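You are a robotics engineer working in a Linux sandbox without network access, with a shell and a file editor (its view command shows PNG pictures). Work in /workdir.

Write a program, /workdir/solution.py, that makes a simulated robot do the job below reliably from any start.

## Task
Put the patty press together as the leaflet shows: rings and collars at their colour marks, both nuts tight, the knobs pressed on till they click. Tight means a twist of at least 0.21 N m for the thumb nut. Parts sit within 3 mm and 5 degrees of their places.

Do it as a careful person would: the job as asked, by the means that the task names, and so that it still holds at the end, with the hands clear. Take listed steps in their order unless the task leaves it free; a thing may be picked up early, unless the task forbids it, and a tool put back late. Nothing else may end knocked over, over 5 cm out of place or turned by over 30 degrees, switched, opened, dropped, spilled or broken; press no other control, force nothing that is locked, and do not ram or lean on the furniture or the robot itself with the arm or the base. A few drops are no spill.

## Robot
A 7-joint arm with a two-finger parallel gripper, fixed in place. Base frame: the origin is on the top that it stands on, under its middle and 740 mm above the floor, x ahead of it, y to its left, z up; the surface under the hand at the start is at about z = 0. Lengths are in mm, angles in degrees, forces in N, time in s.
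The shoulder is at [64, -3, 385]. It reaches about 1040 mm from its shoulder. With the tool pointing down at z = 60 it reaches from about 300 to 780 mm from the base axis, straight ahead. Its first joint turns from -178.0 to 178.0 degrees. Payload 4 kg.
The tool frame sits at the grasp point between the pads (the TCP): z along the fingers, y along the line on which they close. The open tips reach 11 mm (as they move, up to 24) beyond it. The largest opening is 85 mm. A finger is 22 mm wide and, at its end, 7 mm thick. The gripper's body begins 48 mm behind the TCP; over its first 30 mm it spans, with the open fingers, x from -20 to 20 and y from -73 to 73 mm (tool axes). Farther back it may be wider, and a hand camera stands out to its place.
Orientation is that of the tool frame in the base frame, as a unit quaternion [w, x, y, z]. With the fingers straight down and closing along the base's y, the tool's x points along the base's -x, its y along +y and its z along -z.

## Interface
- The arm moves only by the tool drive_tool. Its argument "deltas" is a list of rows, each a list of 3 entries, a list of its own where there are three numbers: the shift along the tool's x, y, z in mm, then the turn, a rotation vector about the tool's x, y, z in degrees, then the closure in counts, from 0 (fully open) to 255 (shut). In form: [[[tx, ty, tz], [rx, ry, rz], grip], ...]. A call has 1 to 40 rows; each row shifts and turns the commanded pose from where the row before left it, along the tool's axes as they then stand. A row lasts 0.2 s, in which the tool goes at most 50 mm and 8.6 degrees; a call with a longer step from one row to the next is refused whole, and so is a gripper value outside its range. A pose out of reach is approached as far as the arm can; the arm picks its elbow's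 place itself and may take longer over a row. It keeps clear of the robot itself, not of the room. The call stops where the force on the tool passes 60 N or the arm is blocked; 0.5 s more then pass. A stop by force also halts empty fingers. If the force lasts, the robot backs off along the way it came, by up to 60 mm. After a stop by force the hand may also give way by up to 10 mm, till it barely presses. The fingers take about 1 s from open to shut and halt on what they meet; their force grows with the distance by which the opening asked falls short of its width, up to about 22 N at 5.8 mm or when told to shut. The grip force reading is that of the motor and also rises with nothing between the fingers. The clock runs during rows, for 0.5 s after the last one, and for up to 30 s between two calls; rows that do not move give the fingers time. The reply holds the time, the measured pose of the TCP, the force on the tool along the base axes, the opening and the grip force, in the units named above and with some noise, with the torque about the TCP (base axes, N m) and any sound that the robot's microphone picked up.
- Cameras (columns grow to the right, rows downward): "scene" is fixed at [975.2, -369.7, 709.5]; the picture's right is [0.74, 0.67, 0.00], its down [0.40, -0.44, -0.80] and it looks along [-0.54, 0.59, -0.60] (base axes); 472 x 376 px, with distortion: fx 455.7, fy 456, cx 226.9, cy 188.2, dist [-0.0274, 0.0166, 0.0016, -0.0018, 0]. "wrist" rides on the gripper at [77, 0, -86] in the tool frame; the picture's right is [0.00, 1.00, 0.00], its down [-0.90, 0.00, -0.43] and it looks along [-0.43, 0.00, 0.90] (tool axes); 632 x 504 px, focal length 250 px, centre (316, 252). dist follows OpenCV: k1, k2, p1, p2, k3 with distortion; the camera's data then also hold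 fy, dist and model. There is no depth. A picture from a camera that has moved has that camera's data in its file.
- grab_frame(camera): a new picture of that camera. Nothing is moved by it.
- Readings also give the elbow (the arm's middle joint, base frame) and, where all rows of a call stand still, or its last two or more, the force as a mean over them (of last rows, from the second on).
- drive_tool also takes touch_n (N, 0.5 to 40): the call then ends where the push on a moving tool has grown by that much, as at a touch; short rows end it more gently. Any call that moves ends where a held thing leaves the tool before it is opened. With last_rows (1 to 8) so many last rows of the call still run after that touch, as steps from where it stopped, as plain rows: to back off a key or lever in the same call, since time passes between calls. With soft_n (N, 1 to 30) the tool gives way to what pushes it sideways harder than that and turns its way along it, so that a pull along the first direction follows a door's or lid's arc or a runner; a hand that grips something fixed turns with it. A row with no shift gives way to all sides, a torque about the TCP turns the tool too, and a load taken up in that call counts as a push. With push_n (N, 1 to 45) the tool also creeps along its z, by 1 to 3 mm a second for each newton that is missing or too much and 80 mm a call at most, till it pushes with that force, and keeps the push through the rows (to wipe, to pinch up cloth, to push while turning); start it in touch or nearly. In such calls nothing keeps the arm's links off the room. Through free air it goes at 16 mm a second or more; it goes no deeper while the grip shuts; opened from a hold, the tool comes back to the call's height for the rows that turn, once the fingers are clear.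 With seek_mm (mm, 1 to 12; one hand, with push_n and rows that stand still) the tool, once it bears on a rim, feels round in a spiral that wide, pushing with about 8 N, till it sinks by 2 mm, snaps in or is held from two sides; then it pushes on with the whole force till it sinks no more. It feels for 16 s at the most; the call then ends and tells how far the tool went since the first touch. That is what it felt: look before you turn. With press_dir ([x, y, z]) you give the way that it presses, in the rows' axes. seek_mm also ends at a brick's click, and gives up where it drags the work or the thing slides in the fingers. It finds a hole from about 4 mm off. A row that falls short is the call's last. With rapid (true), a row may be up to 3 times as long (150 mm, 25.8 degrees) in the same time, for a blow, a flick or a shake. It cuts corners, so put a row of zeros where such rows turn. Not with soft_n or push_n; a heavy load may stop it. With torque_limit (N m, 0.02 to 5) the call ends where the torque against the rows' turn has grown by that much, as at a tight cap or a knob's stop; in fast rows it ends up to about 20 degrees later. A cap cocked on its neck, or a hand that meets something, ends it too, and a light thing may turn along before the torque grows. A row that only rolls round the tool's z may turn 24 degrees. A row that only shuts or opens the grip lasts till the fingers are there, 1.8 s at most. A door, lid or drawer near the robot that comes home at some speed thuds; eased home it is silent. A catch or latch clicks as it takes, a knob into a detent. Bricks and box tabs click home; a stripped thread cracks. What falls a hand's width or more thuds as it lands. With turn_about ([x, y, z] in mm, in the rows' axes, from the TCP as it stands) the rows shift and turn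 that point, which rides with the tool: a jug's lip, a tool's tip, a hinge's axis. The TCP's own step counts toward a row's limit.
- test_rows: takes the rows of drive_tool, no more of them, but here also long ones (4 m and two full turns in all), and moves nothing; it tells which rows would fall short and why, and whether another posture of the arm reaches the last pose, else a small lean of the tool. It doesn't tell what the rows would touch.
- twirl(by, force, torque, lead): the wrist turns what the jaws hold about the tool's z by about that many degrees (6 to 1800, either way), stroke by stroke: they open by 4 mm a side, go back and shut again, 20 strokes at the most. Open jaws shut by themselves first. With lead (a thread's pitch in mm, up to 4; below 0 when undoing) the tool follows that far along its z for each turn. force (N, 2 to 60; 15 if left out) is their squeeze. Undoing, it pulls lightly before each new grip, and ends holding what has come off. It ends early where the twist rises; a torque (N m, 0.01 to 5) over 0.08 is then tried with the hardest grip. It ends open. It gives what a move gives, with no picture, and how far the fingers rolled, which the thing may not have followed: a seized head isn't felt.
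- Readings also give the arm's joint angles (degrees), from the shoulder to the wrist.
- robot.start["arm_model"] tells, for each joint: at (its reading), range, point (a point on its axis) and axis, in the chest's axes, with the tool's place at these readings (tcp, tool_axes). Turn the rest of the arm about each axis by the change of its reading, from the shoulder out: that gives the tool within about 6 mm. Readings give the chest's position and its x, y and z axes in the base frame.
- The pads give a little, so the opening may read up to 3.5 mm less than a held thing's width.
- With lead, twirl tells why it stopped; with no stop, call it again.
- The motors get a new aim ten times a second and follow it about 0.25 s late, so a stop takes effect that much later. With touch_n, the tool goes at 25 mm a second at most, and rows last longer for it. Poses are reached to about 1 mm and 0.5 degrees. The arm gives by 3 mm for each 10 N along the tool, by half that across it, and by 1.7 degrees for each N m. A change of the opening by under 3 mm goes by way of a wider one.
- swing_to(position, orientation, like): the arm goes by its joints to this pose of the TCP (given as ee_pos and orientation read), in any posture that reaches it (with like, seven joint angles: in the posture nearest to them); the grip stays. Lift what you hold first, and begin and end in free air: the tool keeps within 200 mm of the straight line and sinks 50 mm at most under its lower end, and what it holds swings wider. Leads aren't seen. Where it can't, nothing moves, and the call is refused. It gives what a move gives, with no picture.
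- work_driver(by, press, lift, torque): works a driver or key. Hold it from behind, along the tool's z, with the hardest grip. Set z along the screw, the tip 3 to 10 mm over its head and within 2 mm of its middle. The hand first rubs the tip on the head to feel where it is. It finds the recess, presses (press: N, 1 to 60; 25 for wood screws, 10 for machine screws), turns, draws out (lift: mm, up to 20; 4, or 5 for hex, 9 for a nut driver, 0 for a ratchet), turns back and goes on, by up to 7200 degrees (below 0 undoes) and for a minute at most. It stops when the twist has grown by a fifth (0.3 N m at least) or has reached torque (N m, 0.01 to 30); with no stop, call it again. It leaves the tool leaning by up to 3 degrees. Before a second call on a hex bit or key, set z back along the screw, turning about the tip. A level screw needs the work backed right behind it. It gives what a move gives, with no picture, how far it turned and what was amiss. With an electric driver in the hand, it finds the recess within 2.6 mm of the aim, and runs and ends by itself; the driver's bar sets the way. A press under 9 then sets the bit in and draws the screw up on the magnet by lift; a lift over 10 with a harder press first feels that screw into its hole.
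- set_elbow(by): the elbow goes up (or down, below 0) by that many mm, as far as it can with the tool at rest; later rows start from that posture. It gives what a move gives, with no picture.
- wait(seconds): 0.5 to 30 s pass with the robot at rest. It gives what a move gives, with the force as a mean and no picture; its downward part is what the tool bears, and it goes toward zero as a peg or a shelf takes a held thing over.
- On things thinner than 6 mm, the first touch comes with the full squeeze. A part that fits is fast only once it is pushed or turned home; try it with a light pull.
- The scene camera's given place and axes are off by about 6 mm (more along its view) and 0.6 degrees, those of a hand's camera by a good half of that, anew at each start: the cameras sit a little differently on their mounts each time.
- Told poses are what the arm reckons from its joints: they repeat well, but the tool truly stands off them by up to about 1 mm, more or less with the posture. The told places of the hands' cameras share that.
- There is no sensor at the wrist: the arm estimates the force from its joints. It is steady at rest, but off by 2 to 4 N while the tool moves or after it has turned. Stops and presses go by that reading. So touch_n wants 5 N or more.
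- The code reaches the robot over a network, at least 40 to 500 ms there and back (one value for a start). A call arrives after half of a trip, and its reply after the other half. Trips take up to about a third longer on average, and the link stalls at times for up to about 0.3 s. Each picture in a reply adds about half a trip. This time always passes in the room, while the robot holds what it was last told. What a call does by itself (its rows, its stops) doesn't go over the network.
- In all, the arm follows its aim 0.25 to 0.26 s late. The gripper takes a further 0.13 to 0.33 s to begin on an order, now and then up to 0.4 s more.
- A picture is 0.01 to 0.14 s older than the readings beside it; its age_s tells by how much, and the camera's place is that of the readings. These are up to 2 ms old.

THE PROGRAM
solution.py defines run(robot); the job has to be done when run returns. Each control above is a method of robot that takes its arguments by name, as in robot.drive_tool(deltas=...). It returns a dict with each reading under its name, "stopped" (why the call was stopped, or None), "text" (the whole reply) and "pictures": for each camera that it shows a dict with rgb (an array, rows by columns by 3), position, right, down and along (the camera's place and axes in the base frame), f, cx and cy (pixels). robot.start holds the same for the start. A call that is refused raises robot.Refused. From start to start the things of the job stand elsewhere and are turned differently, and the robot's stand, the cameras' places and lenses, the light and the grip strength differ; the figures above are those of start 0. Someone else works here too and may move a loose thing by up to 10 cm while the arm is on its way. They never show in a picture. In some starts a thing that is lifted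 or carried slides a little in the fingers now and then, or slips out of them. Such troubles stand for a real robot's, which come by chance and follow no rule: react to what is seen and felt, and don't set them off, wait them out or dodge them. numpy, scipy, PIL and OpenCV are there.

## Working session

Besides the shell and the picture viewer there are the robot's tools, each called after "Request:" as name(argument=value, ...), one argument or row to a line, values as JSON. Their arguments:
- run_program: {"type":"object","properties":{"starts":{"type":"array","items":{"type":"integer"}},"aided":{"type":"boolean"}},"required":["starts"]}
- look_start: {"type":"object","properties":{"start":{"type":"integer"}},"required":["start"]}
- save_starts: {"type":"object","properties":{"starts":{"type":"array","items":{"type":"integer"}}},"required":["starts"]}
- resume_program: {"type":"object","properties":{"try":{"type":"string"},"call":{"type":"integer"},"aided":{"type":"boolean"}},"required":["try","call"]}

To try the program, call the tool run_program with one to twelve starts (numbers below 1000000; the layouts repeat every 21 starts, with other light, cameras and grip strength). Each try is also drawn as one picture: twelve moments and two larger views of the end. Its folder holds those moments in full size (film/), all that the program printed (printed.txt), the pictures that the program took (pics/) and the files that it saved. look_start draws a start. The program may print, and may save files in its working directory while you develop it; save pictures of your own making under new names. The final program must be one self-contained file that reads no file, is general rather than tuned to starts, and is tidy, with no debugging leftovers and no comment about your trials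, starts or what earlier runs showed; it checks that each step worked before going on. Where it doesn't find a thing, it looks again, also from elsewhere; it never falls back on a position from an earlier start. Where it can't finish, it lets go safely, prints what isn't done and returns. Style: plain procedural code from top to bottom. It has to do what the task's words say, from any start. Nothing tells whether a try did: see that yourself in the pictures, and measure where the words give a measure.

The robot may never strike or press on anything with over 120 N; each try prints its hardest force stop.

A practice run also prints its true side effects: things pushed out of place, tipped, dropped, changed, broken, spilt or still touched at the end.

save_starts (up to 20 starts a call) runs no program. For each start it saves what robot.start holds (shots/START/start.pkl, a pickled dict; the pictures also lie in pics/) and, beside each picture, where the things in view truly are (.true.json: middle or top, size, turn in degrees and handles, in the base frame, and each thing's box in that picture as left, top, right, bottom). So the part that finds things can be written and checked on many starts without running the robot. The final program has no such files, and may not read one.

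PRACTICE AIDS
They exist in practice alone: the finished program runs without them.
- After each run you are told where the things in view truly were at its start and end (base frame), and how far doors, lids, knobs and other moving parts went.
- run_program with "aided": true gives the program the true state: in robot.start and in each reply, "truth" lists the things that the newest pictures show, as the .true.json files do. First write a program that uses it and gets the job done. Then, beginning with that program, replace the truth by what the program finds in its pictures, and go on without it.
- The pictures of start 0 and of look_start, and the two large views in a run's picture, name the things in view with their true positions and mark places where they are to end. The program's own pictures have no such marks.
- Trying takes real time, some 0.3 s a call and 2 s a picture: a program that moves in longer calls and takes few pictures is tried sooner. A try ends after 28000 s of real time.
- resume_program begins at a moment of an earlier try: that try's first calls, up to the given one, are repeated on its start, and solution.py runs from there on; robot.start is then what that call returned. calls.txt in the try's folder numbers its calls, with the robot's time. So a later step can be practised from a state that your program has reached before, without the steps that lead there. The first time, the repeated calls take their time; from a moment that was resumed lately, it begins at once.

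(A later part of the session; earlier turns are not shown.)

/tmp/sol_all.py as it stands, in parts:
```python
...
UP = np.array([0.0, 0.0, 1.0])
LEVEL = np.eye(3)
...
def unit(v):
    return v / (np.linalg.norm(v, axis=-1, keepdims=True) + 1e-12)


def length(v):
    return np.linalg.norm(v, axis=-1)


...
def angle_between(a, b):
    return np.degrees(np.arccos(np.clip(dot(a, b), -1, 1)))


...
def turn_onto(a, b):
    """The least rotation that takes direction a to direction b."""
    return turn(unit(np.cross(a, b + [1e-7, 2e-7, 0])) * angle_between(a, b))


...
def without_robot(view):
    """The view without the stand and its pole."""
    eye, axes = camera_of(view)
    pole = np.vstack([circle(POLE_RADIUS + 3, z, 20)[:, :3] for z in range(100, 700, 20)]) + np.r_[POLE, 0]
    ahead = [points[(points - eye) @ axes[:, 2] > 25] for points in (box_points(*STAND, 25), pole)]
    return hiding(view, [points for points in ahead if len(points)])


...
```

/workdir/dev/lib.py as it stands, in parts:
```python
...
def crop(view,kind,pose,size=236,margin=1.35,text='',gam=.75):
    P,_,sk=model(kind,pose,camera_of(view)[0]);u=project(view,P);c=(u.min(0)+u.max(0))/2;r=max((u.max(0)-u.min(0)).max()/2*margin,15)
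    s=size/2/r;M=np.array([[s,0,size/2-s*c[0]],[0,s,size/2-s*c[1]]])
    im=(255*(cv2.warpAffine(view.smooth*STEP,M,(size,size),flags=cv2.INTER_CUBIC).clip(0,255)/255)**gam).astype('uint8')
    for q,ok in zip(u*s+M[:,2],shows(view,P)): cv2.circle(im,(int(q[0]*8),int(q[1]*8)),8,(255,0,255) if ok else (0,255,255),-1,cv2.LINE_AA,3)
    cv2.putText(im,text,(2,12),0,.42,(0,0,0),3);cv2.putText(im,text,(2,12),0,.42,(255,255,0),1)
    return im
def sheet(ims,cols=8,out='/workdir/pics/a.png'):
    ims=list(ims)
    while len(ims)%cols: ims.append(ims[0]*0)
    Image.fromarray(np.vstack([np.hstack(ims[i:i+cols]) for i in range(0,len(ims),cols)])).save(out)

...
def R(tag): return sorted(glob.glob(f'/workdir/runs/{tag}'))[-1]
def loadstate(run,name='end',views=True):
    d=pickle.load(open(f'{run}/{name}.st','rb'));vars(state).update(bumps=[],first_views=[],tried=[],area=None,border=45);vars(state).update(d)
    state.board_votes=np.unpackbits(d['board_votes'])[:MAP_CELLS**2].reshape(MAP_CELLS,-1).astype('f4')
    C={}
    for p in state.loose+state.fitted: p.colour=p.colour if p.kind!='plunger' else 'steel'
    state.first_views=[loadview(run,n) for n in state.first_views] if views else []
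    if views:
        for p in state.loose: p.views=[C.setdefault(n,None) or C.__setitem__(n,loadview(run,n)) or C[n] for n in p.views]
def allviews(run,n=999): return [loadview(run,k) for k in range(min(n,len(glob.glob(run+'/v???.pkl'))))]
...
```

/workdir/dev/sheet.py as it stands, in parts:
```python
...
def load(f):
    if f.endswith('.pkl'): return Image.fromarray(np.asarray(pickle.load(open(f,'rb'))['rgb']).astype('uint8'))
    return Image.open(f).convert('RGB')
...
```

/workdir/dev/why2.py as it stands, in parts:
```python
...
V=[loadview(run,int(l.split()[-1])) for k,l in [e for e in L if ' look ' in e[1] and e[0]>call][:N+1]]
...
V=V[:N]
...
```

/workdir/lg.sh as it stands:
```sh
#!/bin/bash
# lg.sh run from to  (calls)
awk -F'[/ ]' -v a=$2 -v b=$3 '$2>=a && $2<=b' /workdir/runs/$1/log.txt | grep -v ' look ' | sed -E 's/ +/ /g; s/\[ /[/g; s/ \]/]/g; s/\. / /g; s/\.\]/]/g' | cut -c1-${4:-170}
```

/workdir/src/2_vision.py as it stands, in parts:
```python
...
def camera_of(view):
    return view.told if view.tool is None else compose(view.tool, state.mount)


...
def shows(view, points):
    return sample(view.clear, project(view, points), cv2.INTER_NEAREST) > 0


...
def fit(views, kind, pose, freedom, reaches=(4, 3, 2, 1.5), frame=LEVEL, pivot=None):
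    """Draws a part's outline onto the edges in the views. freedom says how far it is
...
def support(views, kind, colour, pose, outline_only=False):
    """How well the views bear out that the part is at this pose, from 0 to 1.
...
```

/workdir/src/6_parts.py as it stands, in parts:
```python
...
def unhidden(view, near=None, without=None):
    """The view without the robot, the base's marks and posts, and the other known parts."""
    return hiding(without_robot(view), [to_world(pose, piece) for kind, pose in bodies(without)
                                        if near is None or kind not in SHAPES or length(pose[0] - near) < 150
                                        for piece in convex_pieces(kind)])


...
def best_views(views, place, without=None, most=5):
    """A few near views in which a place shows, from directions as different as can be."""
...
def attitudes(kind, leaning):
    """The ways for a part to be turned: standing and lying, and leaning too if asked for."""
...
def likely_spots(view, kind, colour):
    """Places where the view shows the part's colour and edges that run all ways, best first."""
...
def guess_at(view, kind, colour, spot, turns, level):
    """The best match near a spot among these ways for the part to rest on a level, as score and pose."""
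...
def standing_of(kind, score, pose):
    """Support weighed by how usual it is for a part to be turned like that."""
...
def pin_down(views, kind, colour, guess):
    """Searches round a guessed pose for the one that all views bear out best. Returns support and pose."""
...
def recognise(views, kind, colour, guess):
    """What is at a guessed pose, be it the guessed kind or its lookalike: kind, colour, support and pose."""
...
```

Request:
run_program(
  starts=[210,215,218,219,221,222,224,225,226,228,229,230],
  aided=true,
)

```text
start 210: the program ran to its end; ended at 859 s after 448 calls; force stops 0; side effects: none; picture: runs/029_start210/film.png
truly, at the start (base frame, mm): press base middle [356.0, 166.0, 49.0], turned -87.0 degrees; mould disc middle [-194.0, 282.0, 6.0], turned 113.0 degrees; red mould ring middle [139.0, 271.0, 24.0], turned -1.0 degrees; press plunger middle [-166.0, 359.0, 42.0], turned -4.0 degrees; red stem collar middle [610.0, 160.0, 15.0], turned 124.0 degrees; mould disc middle [245.0, 118.0, 6.0], turned 39.0 degrees; yellow mould ring middle [-52.0, 270.0, 24.0], turned 0.0 degrees; press plunger middle [-39.0, 347.0, 50.0], turned 130.0 degrees; yellow stem collar middle [657.0, 194.0, 15.0], turned 75.0 degrees; mould disc middle [52.0, 389.0, 14.0], turned -82.0 degrees; green mould ring middle [46.0, 272.0, 24.0], turned -114.0 degrees; press plunger middle [366.0, 350.0, 42.0], turned -177.0 degrees; green stem collar middle [563.0, 132.0, 15.0], turned 2.0 degrees; spacer sleeve middle [447.0, 373.0, 29.0], turned -168.0 degrees; spacer sleeve middle [795.0, 130.0, 29.0], turned 76.0 degrees; press bridge middle [725.0, 275.0, 25.0], turned 90.0 degrees
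truly, at the end (base frame, mm): press base middle [356.0, 166.0, 49.0], turned -87.0 degrees; red mould ring middle [353.0, 235.0, 30.0], turned 2.0 degrees; press plunger middle [360.0, 99.0, 67.0], turned 152.0 degrees; red stem collar middle [352.0, 235.0, 89.0], turned 110.0 degrees; yellow mould ring middle [356.0, 166.0, 30.0], turned -148.0 degrees; press plunger middle [356.0, 167.0, 67.0], turned -16.0 degrees; yellow stem collar middle [356.0, 167.0, 89.0], turned 105.0 degrees; green mould ring middle [360.0, 98.0, 30.0], turned -139.0 degrees; press plunger middle [352.0, 235.0, 67.0], turned -177.0 degrees; green stem collar middle [360.0, 99.0, 89.0], turned -32.0 degrees; spacer sleeve middle [350.0, 287.0, 43.0], turned 169.0 degrees; spacer sleeve middle [363.0, 47.0, 43.0], turned -11.0 degrees; press bridge middle [355.0, 167.0, 77.0], turned 93.0 degrees; plunger knob middle [352.0, 235.0, 111.0], turned -115.0 degrees; plunger knob middle [356.0, 167.0, 111.0], turned 49.0 degrees; plunger knob middle [360.0, 99.0, 111.0], turned -131.0 degrees
The press is put together.
20 fitted; cpu 81 rss 338 | search8@36; pickfail disc@58; search0@63

start 215: the program ran to its end; ended at 875 s after 462 calls; force stops 0; side effects: none; picture: runs/029_start215/film.png
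truly, at the start (base frame, mm): press base middle [335.0, 355.0, 49.0], turned 0.0 degrees; mould disc middle [50.0, 290.0, 14.0], turned 90.0 degrees; red mould ring middle [135.0, 353.0, 24.0], turned -27.0 degrees; press plunger middle [-68.0, 393.0, 50.0], turned -118.0 degrees; red stem collar middle [593.0, 244.0, 15.0], turned -129.0 degrees; mould disc middle [219.0, 249.0, 6.0], turned -26.0 degrees; yellow mould ring middle [-193.0, 299.0, 16.0], turned 153.0 degrees; press plunger middle [58.0, 464.0, 50.0], turned -157.0 degrees; yellow stem collar middle [633.0, 182.0, 15.0], turned -129.0 degrees; mould disc middle [209.0, 129.0, 6.0], turned -91.0 degrees; green mould ring middle [28.0, 378.0, 24.0], turned 119.0 degrees; press plunger middle [369.0, 147.0, 42.0], turned 178.0 degrees; green stem collar middle [553.0, 236.0, 15.0], turned 88.0 degrees; spacer sleeve middle [327.0, 198.0, 29.0], turned -80.0 degrees; spacer sleeve middle [423.0, 213.0, 29.0], turned -124.0 degrees; press bridge middle [725.0, 325.0, 25.0], turned 90.0 degrees
truly, at the end (base frame, mm): press base middle [335.0, 355.0, 49.0], turned 0.0 degrees; red mould ring middle [267.0, 355.0, 30.0], turned -74.0 degrees; press plunger middle [403.0, 355.0, 67.0], turned 152.0 degrees; red stem collar middle [267.0, 355.0, 89.0], turned -57.0 degrees; yellow mould ring middle [335.0, 355.0, 30.0], turned 3.0 degrees; press plunger middle [335.0, 355.0, 67.0], turned 113.0 degrees; yellow stem collar middle [335.0, 356.0, 89.0], turned -129.0 degrees; green mould ring middle [404.0, 355.0, 30.0], turned 41.0 degrees; press plunger middle [267.0, 356.0, 67.0], turned -124.0 degrees; green stem collar middle [403.0, 355.0, 89.0], turned 70.0 degrees; spacer sleeve middle [455.0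, 355.0, 43.0], turned -53.0 degrees; spacer sleeve middle [215.0, 355.0, 43.0], turned -97.0 degrees; press bridge middle [334.0, 355.0, 77.0], turned 180.0 degrees; plunger knob middle [267.0, 356.0, 111.0], turned 137.0 degrees; plunger knob middle [335.0, 355.0, 111.0], turned 36.0 degrees; plunger knob middle [403.0, 355.0, 111.0], turned 149.0 degrees
The press is put together.
20 fitted; cpu 74 rss 317 | search8@35; setdown True@307; search2@316; slid knob [0.1 0.1 4.5]@438

start 218: the program ran to its end; ended at 920 s after 467 calls; force stops 0; side effects: none; picture: runs/029_start218/film.png
truly, at the start (base frame, mm): press base middle [341.0, 367.0, 49.0], turned 7.0 degrees; red mould ring middle [90.0, 305.0, 24.0], turned -178.0 degrees; press plunger middle [-87.0, 451.0, 50.0], turned 8.0 degrees; red stem collar middle [555.0, 242.0, 15.0], turned -98.0 degrees; mould disc middle [310.0, 91.0, 6.0], turned 63.0 degrees; yellow mould ring middle [-63.0, 339.0, 24.0], turned -162.0 degrees; press plunger middle [37.0, 450.0, 50.0], turned 146.0 degrees; yellow stem collar middle [630.0, 225.0, 15.0], turned 15.0 degrees; mould disc middle [294.0, 223.0, 6.0], turned 134.0 degrees; green mould ring middle [12.0, 317.0, 24.0], turned -4.0 degrees; press plunger middle [118.0, 408.0, 50.0], turned -80.0 degrees; green stem collar middle [477.0, 263.0, 7.0], turned -21.0 degrees; spacer sleeve middle [419.0, 126.0, 29.0], turned 19.0 degrees; spacer sleeve middle [464.0, 171.0, 29.0], turned 100.0 degrees; press bridge middle [725.0, 325.0, 25.0], turned 90.0 degrees; plunger knob middle [535.0, 290.0, 21.0], turned 0.0 degrees
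truly, at the end (base frame, mm): press base middle [341.0, 367.0, 49.0], turned 7.0 degrees; red mould ring middle [274.0, 357.0, 30.0], turned 61.0 degrees; press plunger middle [409.0, 375.0, 67.0], turned -35.0 degrees; red stem collar middle [274.0, 358.0, 89.0], turned -36.0 degrees; yellow mould ring middle [342.0, 367.0, 30.0], turned 152.0 degrees; press plunger middle [342.0, 367.0, 67.0], turned 117.0 degrees; yellow stem collar middle [341.0, 367.0, 89.0], turned 22.0 degrees; green mould ring middle [409.0, 376.0, 30.0], turned -59.0 degrees; press plunger middle [274.0, 358.0, 67.0], turned -127.0 degrees; green stem collar middle [409.0, 375.0, 89.0], turned 13.0 degrees; spacer sleeve middle [222.0, 352.0, 43.0], turned 14.0 degrees; spacer sleeve middle [460.0, 382.0, 43.0], turned 180.0 degrees; press bridge middle [341.0, 366.0, 77.0], turned -173.0 degrees; plunger knob middle [274.0, 358.0, 111.0], turned -2.0 degrees; plunger knob middle [342.0, 367.0, 111.0], turned 50.0 degrees; plunger knob middle [409.0, 375.0, 111.0], turned -91.0 degrees
The press is put together.
20 fitted; cpu 86 rss 304 | search8@34; pickfail disc@38; search0@43; setdown True@314; search0@319

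start 219: the program ran to its end; ended at 835 s after 457 calls; force stops 0; side effects: none; picture: runs/029_start219/film.png
truly, at the start (base frame, mm): press base middle [496.0, 18.0, 49.0], turned -40.0 degrees; red mould ring middle [332.0, 159.0, 24.0], turned 40.0 degrees; press plunger middle [153.0, 362.0, 42.0], turned -27.0 degrees; red stem collar middle [563.0, -261.0, 15.0], turned 52.0 degrees; mould disc middle [330.0, -82.0, 6.0], turned 178.0 degrees; yellow mould ring middle [260.0, 253.0, 24.0], turned -158.0 degrees; press plunger middle [287.0, -7.0, 42.0], turned -131.0 degrees; yellow stem collar middle [604.0, -283.0, 15.0], turned -60.0 degrees; mould disc middle [449.0, -133.0, 6.0], turned 179.0 degrees; green mould ring middle [339.0, 307.0, 24.0], turned -147.0 degrees; press plunger middle [409.0, 234.0, 50.0], turned -56.0 degrees; green stem collar middle [500.0, -174.0, 7.0], turned -75.0 degrees; spacer sleeve middle [768.0, -361.0, 10.0], turned 40.0 degrees; spacer sleeve middle [711.0, -216.0, 37.0], turned -57.0 degrees; press bridge middle [743.0, -283.0, 25.0], turned 45.0 degrees; plunger knob middle [583.0, -173.0, 21.0], turned -45.0 degrees
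truly, at the end (base frame, mm): press base middle [496.0, 18.0, 49.0], turned -40.0 degrees; red mould ring middle [444.0, 61.0, 30.0], turned 1.0 degrees; press plunger middle [496.0, 18.0, 67.0], turned -167.0 degrees; red stem collar middle [443.0, 61.0, 89.0], turned 84.0 degrees; yellow mould ring middle [497.0, 18.0, 30.0], turned -169.0 degrees; press plunger middle [549.0, -25.0, 67.0], turned -90.0 degrees; yellow stem collar middle [496.0, 18.0, 89.0], turned 8.0 degrees; green mould ring middle [549.0, -25.0, 30.0], turned 118.0 degrees; press plunger middle [444.0, 61.0, 67.0], turned -86.0 degrees; green stem collar middle [549.0, -25.0, 89.0], turned -69.0 degrees; spacer sleeve middle [589.0, -59.0, 43.0], turned 159.0 degrees; spacer sleeve middle [404.0, 95.0, 43.0], turned -142.0 degrees; press bridge middle [496.0, 18.0, 77.0], turned 140.0 degrees; plunger knob middle [444.0, 61.0, 111.0], turned -48.0 degrees; plunger knob middle [496.0, 18.0, 111.0], turned -23.0 degrees; plunger knob middle [549.0, -25.0, 111.0], turned -67.0 degrees
The press is put together.
20 fitted; cpu 88 rss 323 | search8@34; setdown True@225; search0@230

start 221: the program ran to its end; ended at 899 s after 448 calls; force stops 0; side effects: none; picture: runs/029_start221/film.png
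truly, at the start (base frame, mm): press base middle [339.0, 369.0, 49.0], turned -5.0 degrees; mould disc middle [196.0, 87.0, 6.0], turned -4.0 degrees; red mould ring middle [139.0, 274.0, 24.0], turned -166.0 degrees; press plunger middle [-119.0, 389.0, 46.0], turned -171.0 degrees; red stem collar middle [586.0, 161.0, 11.0], turned 175.0 degrees; mould disc middle [235.0, 217.0, 6.0], turned -36.0 degrees; yellow mould ring middle [-58.0, 257.0, 24.0], turned 179.0 degrees; press plunger middle [-177.0, 294.0, 42.0], turned 158.0 degrees; yellow stem collar middle [662.0, 186.0, 15.0], turned -113.0 degrees; mould disc middle [399.0, 136.0, 6.0], turned 103.0 degrees; green mould ring middle [30.0, 320.0, 24.0], turned 110.0 degrees; press plunger middle [338.0, 212.0, 42.0], turned -88.0 degrees; green stem collar middle [543.0, 186.0, 15.0], turned 90.0 degrees; spacer sleeve middle [391.0, 224.0, 29.0], turned -95.0 degrees; spacer sleeve middle [533.0, 531.0, 29.0], turned 3.0 degrees; press bridge middle [725.0, 325.0, 25.0], turned 90.0 degrees
truly, at the end (base frame, mm): press base middle [339.0, 369.0, 49.0], turned -5.0 degrees; red mould ring middle [272.0, 376.0, 30.0], turned 158.0 degrees; press plunger middle [407.0, 365.0, 67.0], turned 80.0 degrees; red stem collar middle [272.0, 375.0, 89.0], turned -80.0 degrees; yellow mould ring middle [340.0, 370.0, 30.0], turned 118.0 degrees; press plunger middle [339.0, 371.0, 67.0], turned 53.0 degrees; yellow stem collar middle [339.0, 370.0, 89.0], turned -117.0 degrees; green mould ring middle [407.0, 364.0, 30.0], turned -34.0 degrees; press plunger middle [272.0, 376.0, 67.0], turned -49.0 degrees; green stem collar middle [407.0, 366.0, 89.0], turned 85.0 degrees; spacer sleeve middle [219.0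, 379.0, 43.0], turned -91.0 degrees; spacer sleeve middle [459.0, 360.0, 43.0], turned -65.0 degrees; press bridge middle [340.0, 370.0, 77.0], turned 176.0 degrees; plunger knob middle [339.0, 371.0, 111.0], turned -33.0 degrees; plunger knob middle [272.0, 376.0, 111.0], turned 40.0 degrees; plunger knob middle [407.0, 365.0, 111.0], turned -5.0 degrees
The press is put together.
20 fitted; cpu 72 rss 293 | search6@30; setdown True@339; search0@344

start 222: the program ran to its end; ended at 1194 s after 542 calls; force stops 0; side effects: pr collar2 on the floor; picture: runs/029_start222/film.png
truly, at the start (base frame, mm): press base middle [105.0, 320.0, 49.0], turned 139.0 degrees; red mould ring middle [-70.0, 439.0, 16.0], turned 12.0 degrees; red stem collar middle [282.0, 525.0, 11.0], turned -164.0 degrees; mould disc middle [-107.0, 295.0, 14.0], turned 163.0 degrees; yellow mould ring middle [-329.0, 211.0, 24.0], turned 87.0 degrees; press plunger middle [-321.0, 327.0, 50.0], turned -171.0 degrees; yellow stem collar middle [286.0, 617.0, 15.0], turned 29.0 degrees; mould disc middle [-1.0, 279.0, 6.0], turned 139.0 degrees; green mould ring middle [-184.0, 249.0, 24.0], turned -25.0 degrees; press plunger middle [-33.0, 524.0, 42.0], turned 61.0 degrees; green stem collar middle [232.0, 479.0, 11.0], turned 140.0 degrees; spacer sleeve middle [47.0, 539.0, 29.0], turned 53.0 degrees; spacer sleeve middle [367.0, 534.0, 29.0], turned 80.0 degrees; press bridge middle [283.0, 742.0, 25.0], turned 135.0 degrees; plunger knob middle [180.0, 536.0, 21.0], turned -25.0 degrees; plunger knob middle [217.0, 626.0, 21.0], turned 45.0 degrees
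truly, at the end (base frame, mm): press base middle [105.0, 320.0, 49.0], turned 139.0 degrees; red mould ring middle [156.0, 276.0, 30.0], turned -9.0 degrees; press plunger middle [53.0, 365.0, 67.0], turned 113.0 degrees; red stem collar middle [156.0, 276.0, 89.0], turned 146.0 degrees; yellow mould ring middle [104.0, 320.0, 30.0], turned -163.0 degrees; press plunger middle [104.0, 320.0, 67.0], turned 175.0 degrees; yellow stem collar middle [104.0, 319.0, 89.0], turned -12.0 degrees; green mould ring middle [54.0, 364.0, 30.0], turned -122.0 degrees; press plunger middle [156.0, 276.0, 67.0], turned -22.0 degrees; spacer sleeve middle [194.0, 241.0, 43.0], turned -44.0 degrees; spacer sleeve middle [14.0, 399.0, 43.0], turned 84.0 degrees; press bridge middle [105.0, 319.0, 77.0], turned -41.0 degrees; plunger knob middle [181.0, 535.0, 21.0], turned -25.0 degrees; plunger knob middle [218.0, 626.0, 21.0], turned 45.0 degrees; plunger knob middle [215.0, 700.0, 21.0], turned 22.0 degrees; thumb nut middle [195.0, 241.0, 90.0], turned -7.0 degrees
Not done: no green collar was found. Still to be fitted: collar, knob, knob, knob
16 fitted; cpu 143 rss 413 | search4@26; setdown True@186; search0@191; slid bridge [1.8 0.  3.9]@258; travelfail@425; insertfail@425; search16['collar']@464; search32['collar']@540

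start 224: the program ran to its end; ended at 1100 s after 468 calls; force stops 0; side effects: none; picture: runs/029_start224/film.png
truly, at the start (base frame, mm): press base middle [339.0, 384.0, 49.0], turned 5.0 degrees; red mould ring middle [126.0, 323.0, 24.0], turned -2.0 degrees; press plunger middle [-180.0, 288.0, 42.0], turned -2.0 degrees; red stem collar middle [575.0, 162.0, 11.0], turned -2.0 degrees; mould disc middle [-60.0, 368.0, 14.0], turned 21.0 degrees; yellow mould ring middle [-31.0, 447.0, 24.0], turned -12.0 degrees; press plunger middle [42.0, 426.0, 50.0], turned -2.0 degrees; yellow stem collar middle [658.0, 195.0, 15.0], turned 169.0 degrees; mould disc middle [230.0, 238.0, 6.0], turned 147.0 degrees; green mould ring middle [39.0, 326.0, 24.0], turned -2.0 degrees; press plunger middle [145.0, 426.0, 50.0], turned 140.0 degrees; green stem collar middle [535.0, 220.0, 15.0], turned 0.0 degrees; spacer sleeve middle [447.0, 177.0, 29.0], turned -121.0 degrees; spacer sleeve middle [460.0, 225.0, 29.0], turned 146.0 degrees; press bridge middle [725.0, 325.0, 25.0], turned 90.0 degrees; plunger knob middle [513.0, 279.0, 21.0], turned 45.0 degrees
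truly, at the end (base frame, mm): press base middle [339.0, 384.0, 49.0], turned 5.0 degrees; red mould ring middle [271.0, 379.0, 30.0], turned -114.0 degrees; press plunger middle [407.0, 390.0, 67.0], turned -141.0 degrees; red stem collar middle [271.0, 380.0, 89.0], turned 35.0 degrees; yellow mould ring middle [338.0, 385.0, 30.0], turned -96.0 degrees; press plunger middle [339.0, 386.0, 67.0], turned -32.0 degrees; yellow stem collar middle [339.0, 385.0, 89.0], turned 175.0 degrees; green mould ring middle [407.0, 390.0, 30.0], turned -49.0 degrees; press plunger middle [272.0, 380.0, 67.0], turned 118.0 degrees; green stem collar middle [407.0, 391.0, 89.0], turned 32.0 degrees; spacer sleeve middle [219.0, 375.0, 43.0], turned 127.0 degrees; spacer sleeve middle [459.0, 395.0, 43.0], turned 177.0 degrees; press bridge middle [339.0, 385.0, 77.0], turned -175.0 degrees; plunger knob middle [339.0, 386.0, 111.0], turned 59.0 degrees; plunger knob middle [272.0, 380.0, 111.0], turned 59.0 degrees; plunger knob middle [407.0, 390.0, 111.0], turned -52.0 degrees
The press is put together.
20 fitted; cpu 113 rss 336 | search14@47; setdown True@359; search0@364

start 225: the program ran to its end; ended at 843 s after 447 calls; force stops 0; side effects: none; picture: runs/029_start225/film.png
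truly, at the start (base frame, mm): press base middle [235.0, 305.0, 49.0], turned 0.0 degrees; red mould ring middle [53.0, 296.0, 24.0], turned 100.0 degrees; press plunger middle [-267.0, 381.0, 42.0], turned -107.0 degrees; red stem collar middle [518.0, 161.0, 15.0], turned -33.0 degrees; mould disc middle [-141.0, 356.0, 14.0], turned 91.0 degrees; yellow mould ring middle [-152.0, 270.0, 24.0], turned 0.0 degrees; press plunger middle [-46.0, 395.0, 50.0], turned -123.0 degrees; yellow stem collar middle [559.0, 148.0, 15.0], turned 8.0 degrees; mould disc middle [319.0, 142.0, 6.0], turned -40.0 degrees; green mould ring middle [-33.0, 284.0, 24.0], turned -89.0 degrees; press plunger middle [192.0, 203.0, 42.0], turned -11.0 degrees; green stem collar middle [417.0, 203.0, 15.0], turned -24.0 degrees; spacer sleeve middle [249.0, 390.0, 29.0], turned -21.0 degrees; spacer sleeve middle [545.0, 345.0, 37.0], turned -151.0 degrees; press bridge middle [618.0, 282.0, 25.0], turned 90.0 degrees; plunger knob middle [435.0, 268.0, 21.0], turned -34.0 degrees
truly, at the end (base frame, mm): press base middle [235.0, 305.0, 49.0], turned 0.0 degrees; red mould ring middle [168.0, 306.0, 30.0], turned 82.0 degrees; press plunger middle [304.0, 305.0, 67.0], turned 154.0 degrees; red stem collar middle [167.0, 305.0, 89.0], turned 55.0 degrees; yellow mould ring middle [236.0, 305.0, 30.0], turned -119.0 degrees; press plunger middle [235.0, 304.0, 67.0], turned -159.0 degrees; yellow stem collar middle [235.0, 305.0, 89.0], turned 62.0 degrees; green mould ring middle [304.0, 306.0, 30.0], turned -138.0 degrees; press plunger middle [167.0, 305.0, 67.0], turned -12.0 degrees; green stem collar middle [304.0, 305.0, 89.0], turned 30.0 degrees; spacer sleeve middle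 [355.0, 306.0, 43.0], turned -106.0 degrees; spacer sleeve middle [115.0, 305.0, 43.0], turned -89.0 degrees; press bridge middle [235.0, 305.0, 77.0], turned 180.0 degrees; plunger knob middle [235.0, 304.0, 111.0], turned -17.0 degrees; plunger knob middle [167.0, 305.0, 111.0], turned 36.0 degrees; plunger knob middle [304.0, 305.0, 111.0], turned -87.0 degrees
The press is put together.
20 fitted; cpu 76 rss 305 | search8@34

start 226: the program ran to its end; ended at 1162 s after 573 calls; force stops 0; side effects: none; picture: runs/029_start226/film.png
truly, at the start (base frame, mm): press base middle [220.0, 374.0, 49.0], turned -2.0 degrees; red mould ring middle [22.0, 320.0, 24.0], turned 0.0 degrees; press plunger middle [-211.0, 446.0, 47.0], turned -42.0 degrees; red stem collar middle [493.0, 220.0, 15.0], turned 0.0 degrees; mould disc middle [142.0, 221.0, 6.0], turned -16.0 degrees; yellow mould ring middle [-84.0, 425.0, 24.0], turned 5.0 degrees; yellow stem collar middle [569.0, 213.0, 15.0], turned 53.0 degrees; mould disc middle [23.0, 433.0, 14.0], turned -145.0 degrees; green mould ring middle [-65.0, 320.0, 24.0], turned 0.0 degrees; press plunger middle [-162.0, 295.0, 50.0], turned -44.0 degrees; green stem collar middle [325.0, 252.0, 7.0], turned 70.0 degrees; spacer sleeve middle [252.0, 160.0, 29.0], turned -74.0 degrees; spacer sleeve middle [414.0, 260.0, 37.0], turned -90.0 degrees; press bridge middle [625.0, 325.0, 25.0], turned 90.0 degrees; plunger knob middle [445.0, 316.0, 21.0], turned 86.0 degrees; plunger knob middle [496.0, 290.0, 21.0], turned 0.0 degrees
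truly, at the end (base frame, mm): press base middle [220.0, 374.0, 49.0], turned -2.0 degrees; red mould ring middle [153.0, 376.0, 30.0], turned -20.0 degrees; press plunger middle [288.0, 372.0, 67.0], turned -126.0 degrees; red stem collar middle [153.0, 376.0, 89.0], turned 16.0 degrees; yellow mould ring middle [220.0, 374.0, 30.0], turned -80.0 degrees; press plunger middle [220.0, 374.0, 67.0], turned 155.0 degrees; yellow stem collar middle [220.0, 374.0, 89.0], turned 86.0 degrees; green mould ring middle [289.0, 372.0, 30.0], turned -103.0 degrees; press plunger middle [153.0, 376.0, 67.0], turned -180.0 degrees; green stem collar middle [288.0, 372.0, 89.0], turned 85.0 degrees; spacer sleeve middle [341.0, 370.0, 43.0], turned -84.0 degrees; spacer sleeve middle [100.0, 379.0, 43.0], turned -5.0 degrees; press bridge middle [220.0, 374.0, 77.0], turned 178.0 degrees; plunger knob middle [288.0, 372.0, 111.0], turned 120.0 degrees; plunger knob middle [153.0, 376.0, 111.0], turned 88.0 degrees; plunger knob middle [220.0, 374.0, 111.0], turned -107.0 degrees
The press is put together.
20 fitted; cpu 224 rss 480 | search20['plunger']@62; pickfail ring@137; search0['plunger']@142; search32@287; pickfail plunger@295; search0@300

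start 228: the program ran to its end; ended at 1015 s after 520 calls; force stops 0; side effects: none; picture: runs/029_start228/film.png
truly, at the start (base frame, mm): press base middle [335.0, 355.0, 49.0], turned 0.0 degrees; mould disc middle [223.0, 225.0, 6.0], turned 48.0 degrees; red mould ring middle [122.0, 320.0, 24.0], turned 0.0 degrees; press plunger middle [-86.0, 441.0, 50.0], turned 162.0 degrees; red stem collar middle [574.0, 245.0, 15.0], turned 126.0 degrees; mould disc middle [278.0, 112.0, 6.0], turned -178.0 degrees; yellow mould ring middle [-170.0, 362.0, 16.0], turned 21.0 degrees; press plunger middle [42.0, 436.0, 50.0], turned 137.0 degrees; yellow stem collar middle [631.0, 194.0, 15.0], turned -94.0 degrees; mould disc middle [361.0, 225.0, 6.0], turned -104.0 degrees; green mould ring middle [-17.0, 330.0, 24.0], turned -13.0 degrees; press plunger middle [146.0, 443.0, 50.0], turned 70.0 degrees; green stem collar middle [541.0, 201.0, 15.0], turned 78.0 degrees; spacer sleeve middle [549.0, 550.0, 29.0], turned -101.0 degrees; spacer sleeve middle [479.0, 375.0, 21.0], turned 33.0 degrees; press bridge middle [725.0, 325.0, 25.0], turned 90.0 degrees
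truly, at the end (base frame, mm): press base middle [335.0, 355.0, 49.0], turned 0.0 degrees; red mould ring middle [267.0, 355.0, 30.0], turned -87.0 degrees; press plunger middle [403.0, 356.0, 67.0], turned 45.0 degrees; red stem collar middle [266.0, 355.0, 89.0], turned -171.0 degrees; yellow mould ring middle [335.0, 356.0, 30.0], turned -16.0 degrees; press plunger middle [335.0, 356.0, 67.0], turned 92.0 degrees; yellow stem collar middle [335.0, 356.0, 89.0], turned -94.0 degrees; green mould ring middle [402.0, 355.0, 30.0], turned -141.0 degrees; press plunger middle [267.0, 355.0, 67.0], turned 44.0 degrees; green stem collar middle [403.0, 356.0, 89.0], turned 123.0 degrees; spacer sleeve middle [456.0, 355.0, 43.0], turned -15.0 degrees; spacer sleeve middle [215.0, 355.0, 43.0], turned 30.0 degrees; press bridge middle [336.0, 355.0, 77.0], turned -180.0 degrees; plunger knob middle [403.0, 356.0, 111.0], turned 107.0 degrees; plunger knob middle [267.0, 355.0, 111.0], turned -10.0 degrees; plunger knob middle [335.0, 356.0, 111.0], turned -26.0 degrees
The press is put together.
20 fitted; cpu 167 rss 374 | search20@60; slid ring [-0.   0.1  4.6]@159; slid plunger [ 0.1 -0.1  1.1]@195; setdown True@232; search0@237; pickfail bridge@284; search0@289; setdown True@494; search0@499; pickfail knob@501

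start 229: the program ran to its end; ended at 951 s after 474 calls; force stops 0; side effects: none; picture: runs/029_start229/film.png
truly, at the start (base frame, mm): press base middle [403.0, 133.0, 49.0], turned -87.0 degrees; mould disc middle [-172.0, 449.0, 6.0], turned -67.0 degrees; red mould ring middle [237.0, 332.0, 16.0], turned -26.0 degrees; press plunger middle [-151.0, 262.0, 42.0], turned -22.0 degrees; red stem collar middle [606.0, 159.0, 11.0], turned 173.0 degrees; mould disc middle [-48.0, 437.0, 14.0], turned -168.0 degrees; yellow mould ring middle [-52.0, 320.0, 24.0], turned 0.0 degrees; press plunger middle [42.0, 394.0, 50.0], turned 70.0 degrees; yellow stem collar middle [649.0, 216.0, 15.0], turned -3.0 degrees; mould disc middle [113.0, 374.0, 14.0], turned -83.0 degrees; green mould ring middle [35.0, 320.0, 24.0], turned 0.0 degrees; press plunger middle [252.0, 216.0, 42.0], turned 158.0 degrees; green stem collar middle [568.0, 172.0, 12.0], turned 5.0 degrees; spacer sleeve middle [801.0, 350.0, 29.0], turned 82.0 degrees; spacer sleeve middle [805.0, 395.0, 10.0], turned -93.0 degrees; press bridge middle [728.0, 317.0, 25.0], turned 87.0 degrees
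truly, at the end (base frame, mm): press base middle [403.0, 133.0, 49.0], turned -87.0 degrees; red mould ring middle [398.0, 201.0, 30.0], turned -87.0 degrees; press plunger middle [407.0, 65.0, 67.0], turned -117.0 degrees; red stem collar middle [399.0, 201.0, 89.0], turned -131.0 degrees; yellow mould ring middle [403.0, 133.0, 30.0], turned -167.0 degrees; press plunger middle [403.0, 133.0, 67.0], turned -60.0 degrees; green mould ring middle [407.0, 64.0, 30.0], turned -170.0 degrees; press plunger middle [399.0, 201.0, 67.0], turned 126.0 degrees; green stem collar middle [407.0, 65.0, 89.0], turned 6.0 degrees; spacer sleeve middle [396.0, 252.0, 43.0], turned 22.0 degrees; press bridge middle [403.0, 132.0, 77.0], turned 93.0 degrees; plunger knob middle [399.0, 201.0, 111.0], turned -34.0 degrees; plunger knob middle [407.0, 65.0, 111.0], turned -70.0 degrees; plunger knob middle [403.0, 133.0, 111.0], turned 48.0 degrees; thumb nut middle [410.0, 13.0, 90.0], turned 49.0 degrees; thumb nut middle [396.0, 253.0, 90.0], turned 33.0 degrees
The press is put together.
20 fitted; cpu 93 rss 322 | search8@34; slid ring [-0.1 -0.   3.2]@131; setdown True@222; search0@227; setdown True@364; search0@369

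start 230: the program ran to its end; ended at 861 s after 450 calls; force stops 0; side effects: none; picture: runs/029_start230/film.png
truly, at the start (base frame, mm): press base middle [335.0, 305.0, 49.0], turned 0.0 degrees; mould disc middle [153.0, 379.0, 14.0], turned -54.0 degrees; red mould ring middle [122.0, 270.0, 24.0], turned 0.0 degrees; press plunger middle [-34.0, 346.0, 50.0], turned -163.0 degrees; red stem collar middle [587.0, 148.0, 15.0], turned 179.0 degrees; mould disc middle [314.0, 68.0, 6.0], turned 52.0 degrees; yellow mould ring middle [-173.0, 289.0, 16.0], turned -148.0 degrees; press plunger middle [47.0, 390.0, 50.0], turned -24.0 degrees; yellow stem collar middle [654.0, 144.0, 15.0], turned 118.0 degrees; mould disc middle [372.0, 168.0, 6.0], turned 80.0 degrees; green mould ring middle [16.0, 273.0, 24.0], turned -93.0 degrees; press plunger middle [226.0, 153.0, 42.0], turned -35.0 degrees; green stem collar middle [492.0, 127.0, 7.0], turned 115.0 degrees; spacer sleeve middle [827.0, 233.0, 29.0], turned -110.0 degrees; spacer sleeve middle [529.0, 456.0, 29.0], turned 94.0 degrees; press bridge middle [725.0, 275.0, 25.0], turned 90.0 degrees
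truly, at the end (base frame, mm): press base middle [335.0, 305.0, 49.0], turned 0.0 degrees; red mould ring middle [268.0, 304.0, 30.0], turned -42.0 degrees; press plunger middle [267.0, 305.0, 67.0], turned 152.0 degrees; red stem collar middle [267.0, 305.0, 89.0], turned -110.0 degrees; yellow mould ring middle [336.0, 304.0, 30.0], turned 29.0 degrees; press plunger middle [335.0, 304.0, 67.0], turned -101.0 degrees; yellow stem collar middle [335.0, 305.0, 89.0], turned -169.0 degrees; green mould ring middle [404.0, 305.0, 30.0], turned 156.0 degrees; press plunger middle [404.0, 306.0, 67.0], turned 2.0 degrees; green stem collar middle [404.0, 306.0, 89.0], turned -164.0 degrees; spacer sleeve middle [455.0, 304.0, 43.0], turned 28.0 degrees; spacer sleeve middle [216.0, 306.0, 43.0], turned 167.0 degrees; press bridge middle [336.0, 305.0, 77.0], turned -180.0 degrees; plunger knob middle [267.0, 305.0, 111.0], turned 123.0 degrees; plunger knob middle [335.0, 304.0, 111.0], turned 18.0 degrees; plunger knob middle [404.0, 306.0, 111.0], turned 1.0 degrees
The press is put together.
20 fitted; cpu 95 rss 327 | search10@39; slid sleeve [-1.6  0.   3.1]@225; bump@255; pickfail nut@255; search0@260
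```

```bash
cd /workdir; grep -c REFUSED runs/029*/log.txt | tr '\n' ' '; ./lg.sh 029_start222 416 428; echo; ./lg.sh 029_start226 286 304 | grep -v base; echo; ./lg.sh 029_start228 277 284;  ./lg.sh 029_start228 499 502; echo;  ./lg.sh 029_start230 250 267 | grep -v "base\|swing"
```

```text
runs/029_start210/log.txt:0 runs/029_start215/log.txt:0 runs/029_start218/log.txt:0 runs/029_start219/log.txt:0 runs/029_start221/log.txt:0 runs/029_start222/log.txt:0 runs/029_start224/log.txt:0 runs/029_start225/log.txt:2 runs/029_start226/log.txt:0 runs/029_start228/log.txt:0 runs/029_start229/log.txt:0 runs/029_start230/log.txt:0 964/416 base True d [-0.2 0.6] -0.01
964/416 fitted True collar [-0.3 0.5 82] t0.0 s0.65
964/416 == PUT collar green 68 cpu 110
964/416 pick collar [231.1 482 6.1] t28.4 s0.72 cost 10 lean 0 w 22 to [52.8 364.5 82] 0.0
972/417 swing [233 469 174] [72 36 18 120 -87 28 -58] dq 1 w 34.4
972/418 sight True collar [230.9 481.7 6.2] t28.9 s0.76 d [-0.2 -0.3 0.2]
974/419 drive [232.9 468.5 60.8] F [0.7 -1.6 0.8] w 34.4 j [72 -27] 
974/420 sight True collar [230.9 482 5.8] t29.5 s0.68 d [-0.1 0.3 -0.5]
978/421 drive [232.7 468.2 30.5] F [-0.2 -1.2 1.2] w 34.4 j [74 -22] 
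979/422 drive [232.7 468.1 30.5] F [0 -0.9 0.9] w 22.1 j [74 -21] 
982/424 drive [233.2 468.4 174.6] F [0.9 -0.6 0.3] w 22.1 j [70 -54] 
986/425 swing [96 417 163] [82 39 14 107 -36 48 -37] dq 87 the held thing left the tool; the commanded pose is now the measured one thud w 0.0
986/425 !! travelfail
986/425 !! insertfail
986/425 foot [86.6 416.6 136.1] 20.0
987/426 drive [96.5 416.5 175.4] F [-1.1 0.5 -0.1] w 0.0 j [82 -38] thud, thud 
989/427 drive [96.6 416.6 175.3] F [-1.1 0.3 0.8] w 33.9 j [82 -38] 
991/428 drive [96.6 416.6 175.3] F [-1.3 0.2 0.5] w 70.1 j [82 -38] 

574/286 drive [564.8 214.4 223.9] F [-4.4 7.8 3] w 21.6 j [7 16] 
574/287 searched [] collar [493.2 218.7 8] t0.0 s0.74 plunger [-196.9 445.2 7.9] t19.3 s0.56
574/287 !! search32
574/287 pick plunger [-196.9 445.2 7.9] t19.3 s0.56 cost 31 lean 24 w 10 to [290.2 371 25] 0.0
603/288 swing [-216 437 227] [90 57 -74 100 77 75 128] dq 4 w 21.6
603/289 sight True plunger [-196.7 445.7 8.1] t19.3 s0.64 d [0.2 0.5 0.3]
605/290 drive [-224.3 430.3 126.4] F [3.2 -2.9 -1.6] w 21.6 j [94 118] 
605/291 sight True plunger [-196.9 445.9 8.5] t19.2 s0.53 d [-0.2 0.3 0.4]
608/292 drive [-215.6 437.7 82.8] F [-0.6 1.6 1] w 21.6 j [94 116] 
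610/293 drive [-215.7 437.8 82.9] F [-0.7 1.9 0.6] w 10.0 j [94 116] 
612/295 drive [-215.4 437.6 226.7] F [0.4 -0.4 0.2] w 0.0 j [90 129] stopped in row 6: the held thing left the tool; the commanded pose is 
612/295 !! pickfail plunger
614/296 drive [-215.4 437.5 226.8] F [0.3 -0.6 0.3] w 21.9 j [90 129] 
615/297 drive [-215.4 437.5 226.7] F [0 -0.5 0] w 70.0 j [90 129] 
617/299 drive [-187.2 463.8 236.7] F [0.9 0.6 0.1] w 70.0 j [85 135] 
617/300 searched [] collar [493.2 218.7 8] t0.0 s0.74 plunger [-245.2 453.8 0] t0.0 s0.65
617/300 !! search0
623/301 swing [234 352 248] [43 22 -25 115 12 40 90] dq 0 w 70.0
623/302 undisturbed True 1
623/302 pick plunger [-245.2 453.8 0] t0.0 s0.65 cost 11 lean 15 w 10 to [290 370.5 25] 0.0
629/303 swing [-243 451 226] [85 53 -67 97 62 55 144] dq 1 w 70.0
629/304 sight True plunger [-244.9 453.8 0] t0.0 s0.67 d [0.3 -0 0]

532/277 swing [726 322 169] [23 77 -2 13 -4 87 67] dq 2 w 31.6
532/278 sight True bridge [725.5 324.3 19.9] t0.0 s0.61 d [-0.1 -0.5 0.3]
534/279 drive [725.9 322.1 65.4] F [-1.7 0.3 -0.8] w 43.6 j [23 68] 
534/280 sight True bridge [725.5 324.8 20] t0.0 s0.58 d [-0 0.5 0.1]
536/281 drive [725.3 322.9 43.6] F [0.2 -2.2 1.7] w 43.6 j [23 68] 
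538/282 drive [725.2 322.8 43.7] F [1.1 -2.6 1.5] w 32.0 j [23 68] 
541/284 drive [725.5 323.7 170.6] F [1 -2 -0.3] w 0.0 j [23 67] stopped in row 6: the held thing left the tool; the commanded pose is 
541/284 !! pickfail bridge
982/499 searched [] knob [284.1 223.1 2.1] t18.4 s0.62
982/499 !! search0
982/499 undisturbed True 0
982/499 pick knob [284.1 223.1 2.1] t18.4 s0.62 cost 10 lean 24 w 30.5 to [403 355.8 98] 0.0
988/500 swing [280 221 181] [27 29 -22 123 16 37 154] dq 1 w 70.0
988/501 sight False knob [279.9 220.6 0] t0.0 s0.68 d [-4.2 -2.5 -2.1]
988/501 !! pickfail knob
988/501 undisturbed True 0
988/501 pick knob [279.9 220.6 0] t0.0 s0.68 cost 6 lean 7 w 30.5 to [403 355.8 98] 0.0
996/502 swing [280 223 180] [47 27 0 123 3 37 14] dq 0 w 70.0

444/250 fitted True bridge [0.5 -0.1 72] t0.0 s0.62
444/250 == PUT nut black -120 cpu 83
444/250 pick nut [527.6 352.5 8] t0.0 s0.70 cost 2 lean 0 w 29.3 to [215.1 304.6 89.6] 0.0
447/252 sight True nut [527.5 352.5 8] t0.0 s0.71 d [-0.1 0 0]
449/253 drive [527.8 353.2 58.1] F [-0.3 -1 0.7] w 40.7 j [36 133] 
449/254 sight True nut [527.9 353 8] t0.0 s0.61 d [0.4 0.4 0]
452/255 drive [528.1 353.6 45.7] F [-2.9 -2.1 1.3] w 40.3 j [36 133] stopped in row 6: the force on the tool changed by as much as was aske 
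452/255 !! bump
452/255 !! pickfail nut
453/256 drive [528.1 352.4 168] F [-0.1 0 -2.8] w 40.7 j [36 134] 
455/257 drive [528.1 352.3 166.6] F [-0.7 -0.6 -1.8] w 69.6 j [36 134] 
456/259 drive [521.1 313.2 167.2] F [-1.7 -1.1 -2] w 69.6 j [33 136] 
456/260 searched [] collar [491.9 127.6 -0] t0.0 s0.79 nut [527.5 352.6 8] t0.0 s0.65
456/260 !! search0
456/260 undisturbed True 0
456/260 pick nut [599.7 293.5 8] t0.0 s0.72 cost 3 lean 0 w 29.3 to [215.1 304.6 89.6] 0.0
461/262 sight True nut [599.6 293.2 8] t0.0 s0.70 d [-0 -0.3 0]
463/263 drive [600.3 293.5 58.2] F [0.8 -2 -2.5] w 40.7 j [28 89] 
463/264 sight True nut [600.4 293.6 8] t0.0 s0.59 d [0.8 0.3 -0]
465/265 drive [600.5 293.7 37.9] F [-0.1 1.5 -0.2] w 40.7 j [28 89] 
467/266 drive [600.6 293.7 38.3] F [-0.4 1.4 0.1] w 29.2 j [28 89] 
```

View /workdir/runs/029_start222/film.png

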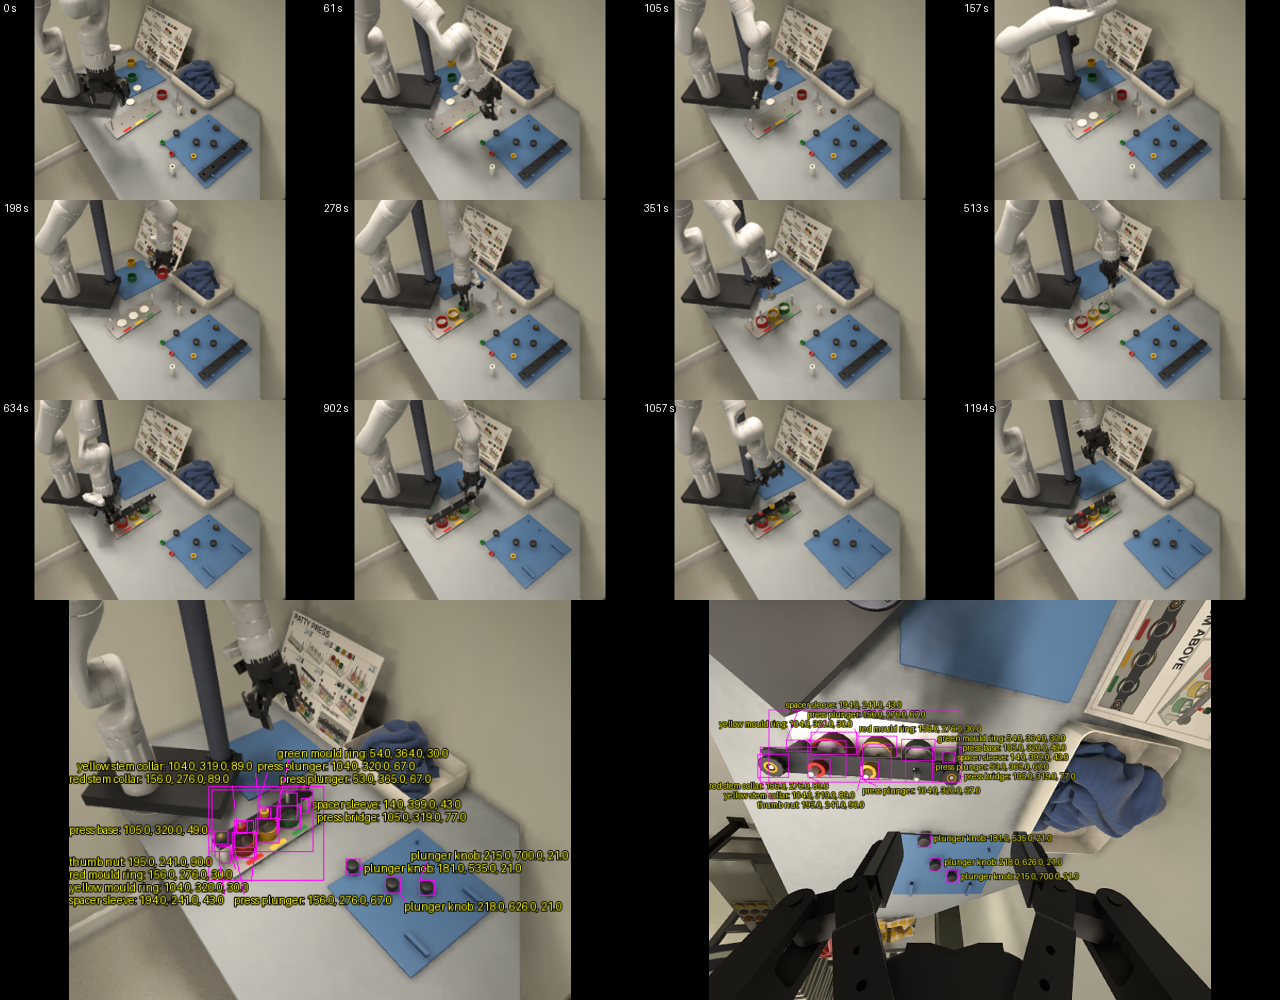

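```bash
cd /workdir/dev; cat why2.py; cat t8.py; cat > t41.py <<'E'
from lib import *
import re
r=R('029_start226');loadstate(r,'c62',False);V=allviews(r,29)
d=pickle.load(open(r+'/c62.st','rb'))
pose=(np.array([-196.7,445.7,8.1]),turn_onto(UP,unit(np.array([-211+196.7,0.3,47-8.1]))))
ims=[]
for v in V[1:]:
    if shows(without_robot(v),pose[0]) and length(camera_of(v)[0]-pose[0])<560:
        u=unhidden(v);S=likely_spots(u,'plunger','steel');ds=[length((s-pose[0])[:2]) for s in S];k=int(np.argmin(ds))
        g=guess_at(u,'plunger','steel',S[k],attitudes('plunger',False),4);p=fit([v],'plunger',pose,[2]*6)
        t=f"{v.n} d{length(camera_of(v)[0]-pose[0]):.0f} rank{k}/{ds[k]:.0f} g{g[0]:.2f} s{support([v],'plunger','steel',p):.2f}/{support([v],'plunger','steel',p,True):.2f}";print(t)
        ims.append(crop(v,'plunger',p,text=str(v.n)))
sheet(ims[:12],6)
W=best_views(V[1:],pose[0]);print([v.n for v in W]);s,p=pin_down(W,'plunger','steel',pose);print(s,standing_of('plunger',s,p),p[0],angle_between(p[1][:,2],UP))
print(recognise(W,'plunger','steel',(pose[0],LEVEL)))
E
python t41.py
```

```text
# why2.py RUN CALL kind colour x y z N : why a dropped part is (not) recognised
from lib import *
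import re
run=R(sys.argv[1]);call=int(sys.argv[2]);kind,col=sys.argv[3:5];c=np.array(sys.argv[5:8],float);N=int(sys.argv[8])
L=[(int(re.match(r'\d+/(\d+)',l).group(1)),l) for l in open(run+'/log.txt') if re.match(r'\d+/\d+',l)]
sts=sorted(int(f.split('/c')[-1][:-3]) for f in glob.glob(run+'/c*.st'));st=max(s for s in sts if s<=call)
loadstate(run,f'c{st}')
for k,l in L:
    if st<=k<=call and ' pick '+kind in l:
        p=np.array(re.search(r'\[(.*?)\]',l).group(1).split(),float)
        for q in state.loose:
            if q.kind==kind and length(q.pose[0]-p)<15: forget(q)
V=[loadview(run,int(l.split()[-1])) for k,l in [e for e in L if ' look ' in e[1] and e[0]>call][:N+1]]
while not 30<length(V[0].tool[0]-V[1].tool[0])<45: V.pop(0)
V=V[:N]
for a,b in zip(V[::2],V[1::2]): note_room(a,b)
ims=[]
for v in V[1::2]:
    v=unhidden(v);S=likely_spots(v,kind,col);k=[i for i,x in enumerate(S) if length((x-c)[:2])<45]
    G=[guess_at(v,kind,col,S[i],attitudes(kind,False),np.mean(levels_at(S[i]))) for i in k]
    print(v.n,'shows',shows(v,c),'ranks',k,np.round([g[0] for g in G],2))
    if not G: continue
    sc,g=best_of(G);W=best_views(V,to_world(g,UP*8))
    if len(W)<2: print('  views',len(W));continue
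    s,p=pin_down(W,kind,col,g);y=recognise(W,kind,col,g)
    print('  ',[w.n for w in W],f'{s:.2f} outline {support(W,kind,col,p,True):.2f} nocol {support(W,kind,None,p):.2f}',middle_of(kind,p),angle_between(p[1][:,2],UP).round(),f'standing {standing_of(kind,s,p):.2f}',y[0],round(y[2],2),'furn',np.mean([sample(furniture_in(w),project(w,to_world(p,UP*8))) for w in W]),'new',is_new(kind,s,p))
    ims+=[crop(w,kind,p,200,text=f'{w.n} {s:.2f}') for w in W[:3]]
if ims: sheet(ims,9,sys.argv[9] if len(sys.argv)>9 else '/workdir/pics/a.png')
from lib import *
class Done(Exception): pass
for s in map(int,sys.argv[1:]):
    r=R(f'01[56]_start{s}');loadstate(r,views=False);state.loose=[];state.fitted=[];state.clutter=np.zeros((0,3));V=allviews(r,27);t=time.time()
    for k in range(0,len(V)):
        if 35<length(V[k].tool[0]-V[k+1].tool[0])<45: break
    V=V[k:];n=[0]
    def look_twice():
        if n[0]+2>len(V): raise Done
        n[0]+=2;note_room(*V[n[0]-2:n[0]]);return V[n[0]-2:n[0]]
    import lib;lib.travel=lib.best_lookout=lambda *a:None;lib.look_twice=look_twice
    try: search(missing(),sum([look_twice() for _ in range(4)],[]))
    except Done: print('ran out',end=' ')
    D=[desc(s,p) for p in state.loose]
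    print(s,n,len(V),f'{time.time()-t:.0f}s',missing(),'min %.2f'%min(p.score for p in state.loose),' | '.join(d for d in D if ' t' in d or 'WR' in d or any(f' e{k}' in d for k in range(2,10))),flush=True)
    for p in state.loose: p.views=[v.n for v in p.views]
    d=pickle.load(open(r+'/end.st','rb'));d.update(loose=state.loose,mount=state.mount,base=state.base,clutter=state.clutter);pickle.dump(d,open(r+'/re.st','wb'))
11 d403 rank15/13 g0.21 s0.48/0.55
12 d420 rank21/14 g0.20 s0.48/0.55
17 d351 rank1/13 g0.23 s0.47/0.64
18 d346 rank2/12 g0.23 s0.40/0.62
19 d327 rank3/18 g0.21 s0.62/0.62
20 d326 rank1/7 g0.29 s0.61/0.63
25 d345 rank4/9 g0.22 s0.54/0.70
26 d320 rank6/12 g0.26 s0.67/0.73
[26, 18, 11, 20, 17]
0.5757159480805152 0.5354158317148792 [-196.71  444.79    8.54] 19.464367111047988
('plunger', 'steel', np.float64(0.248022547557704), (array([-200.14,  445.17,    8.  ]), array([[ 1.  ,  0.02, -0.  ],
       [-0.02,  1.  ,  0.  ],
       [ 0.  , -0.  ,  1.  ]])))
```

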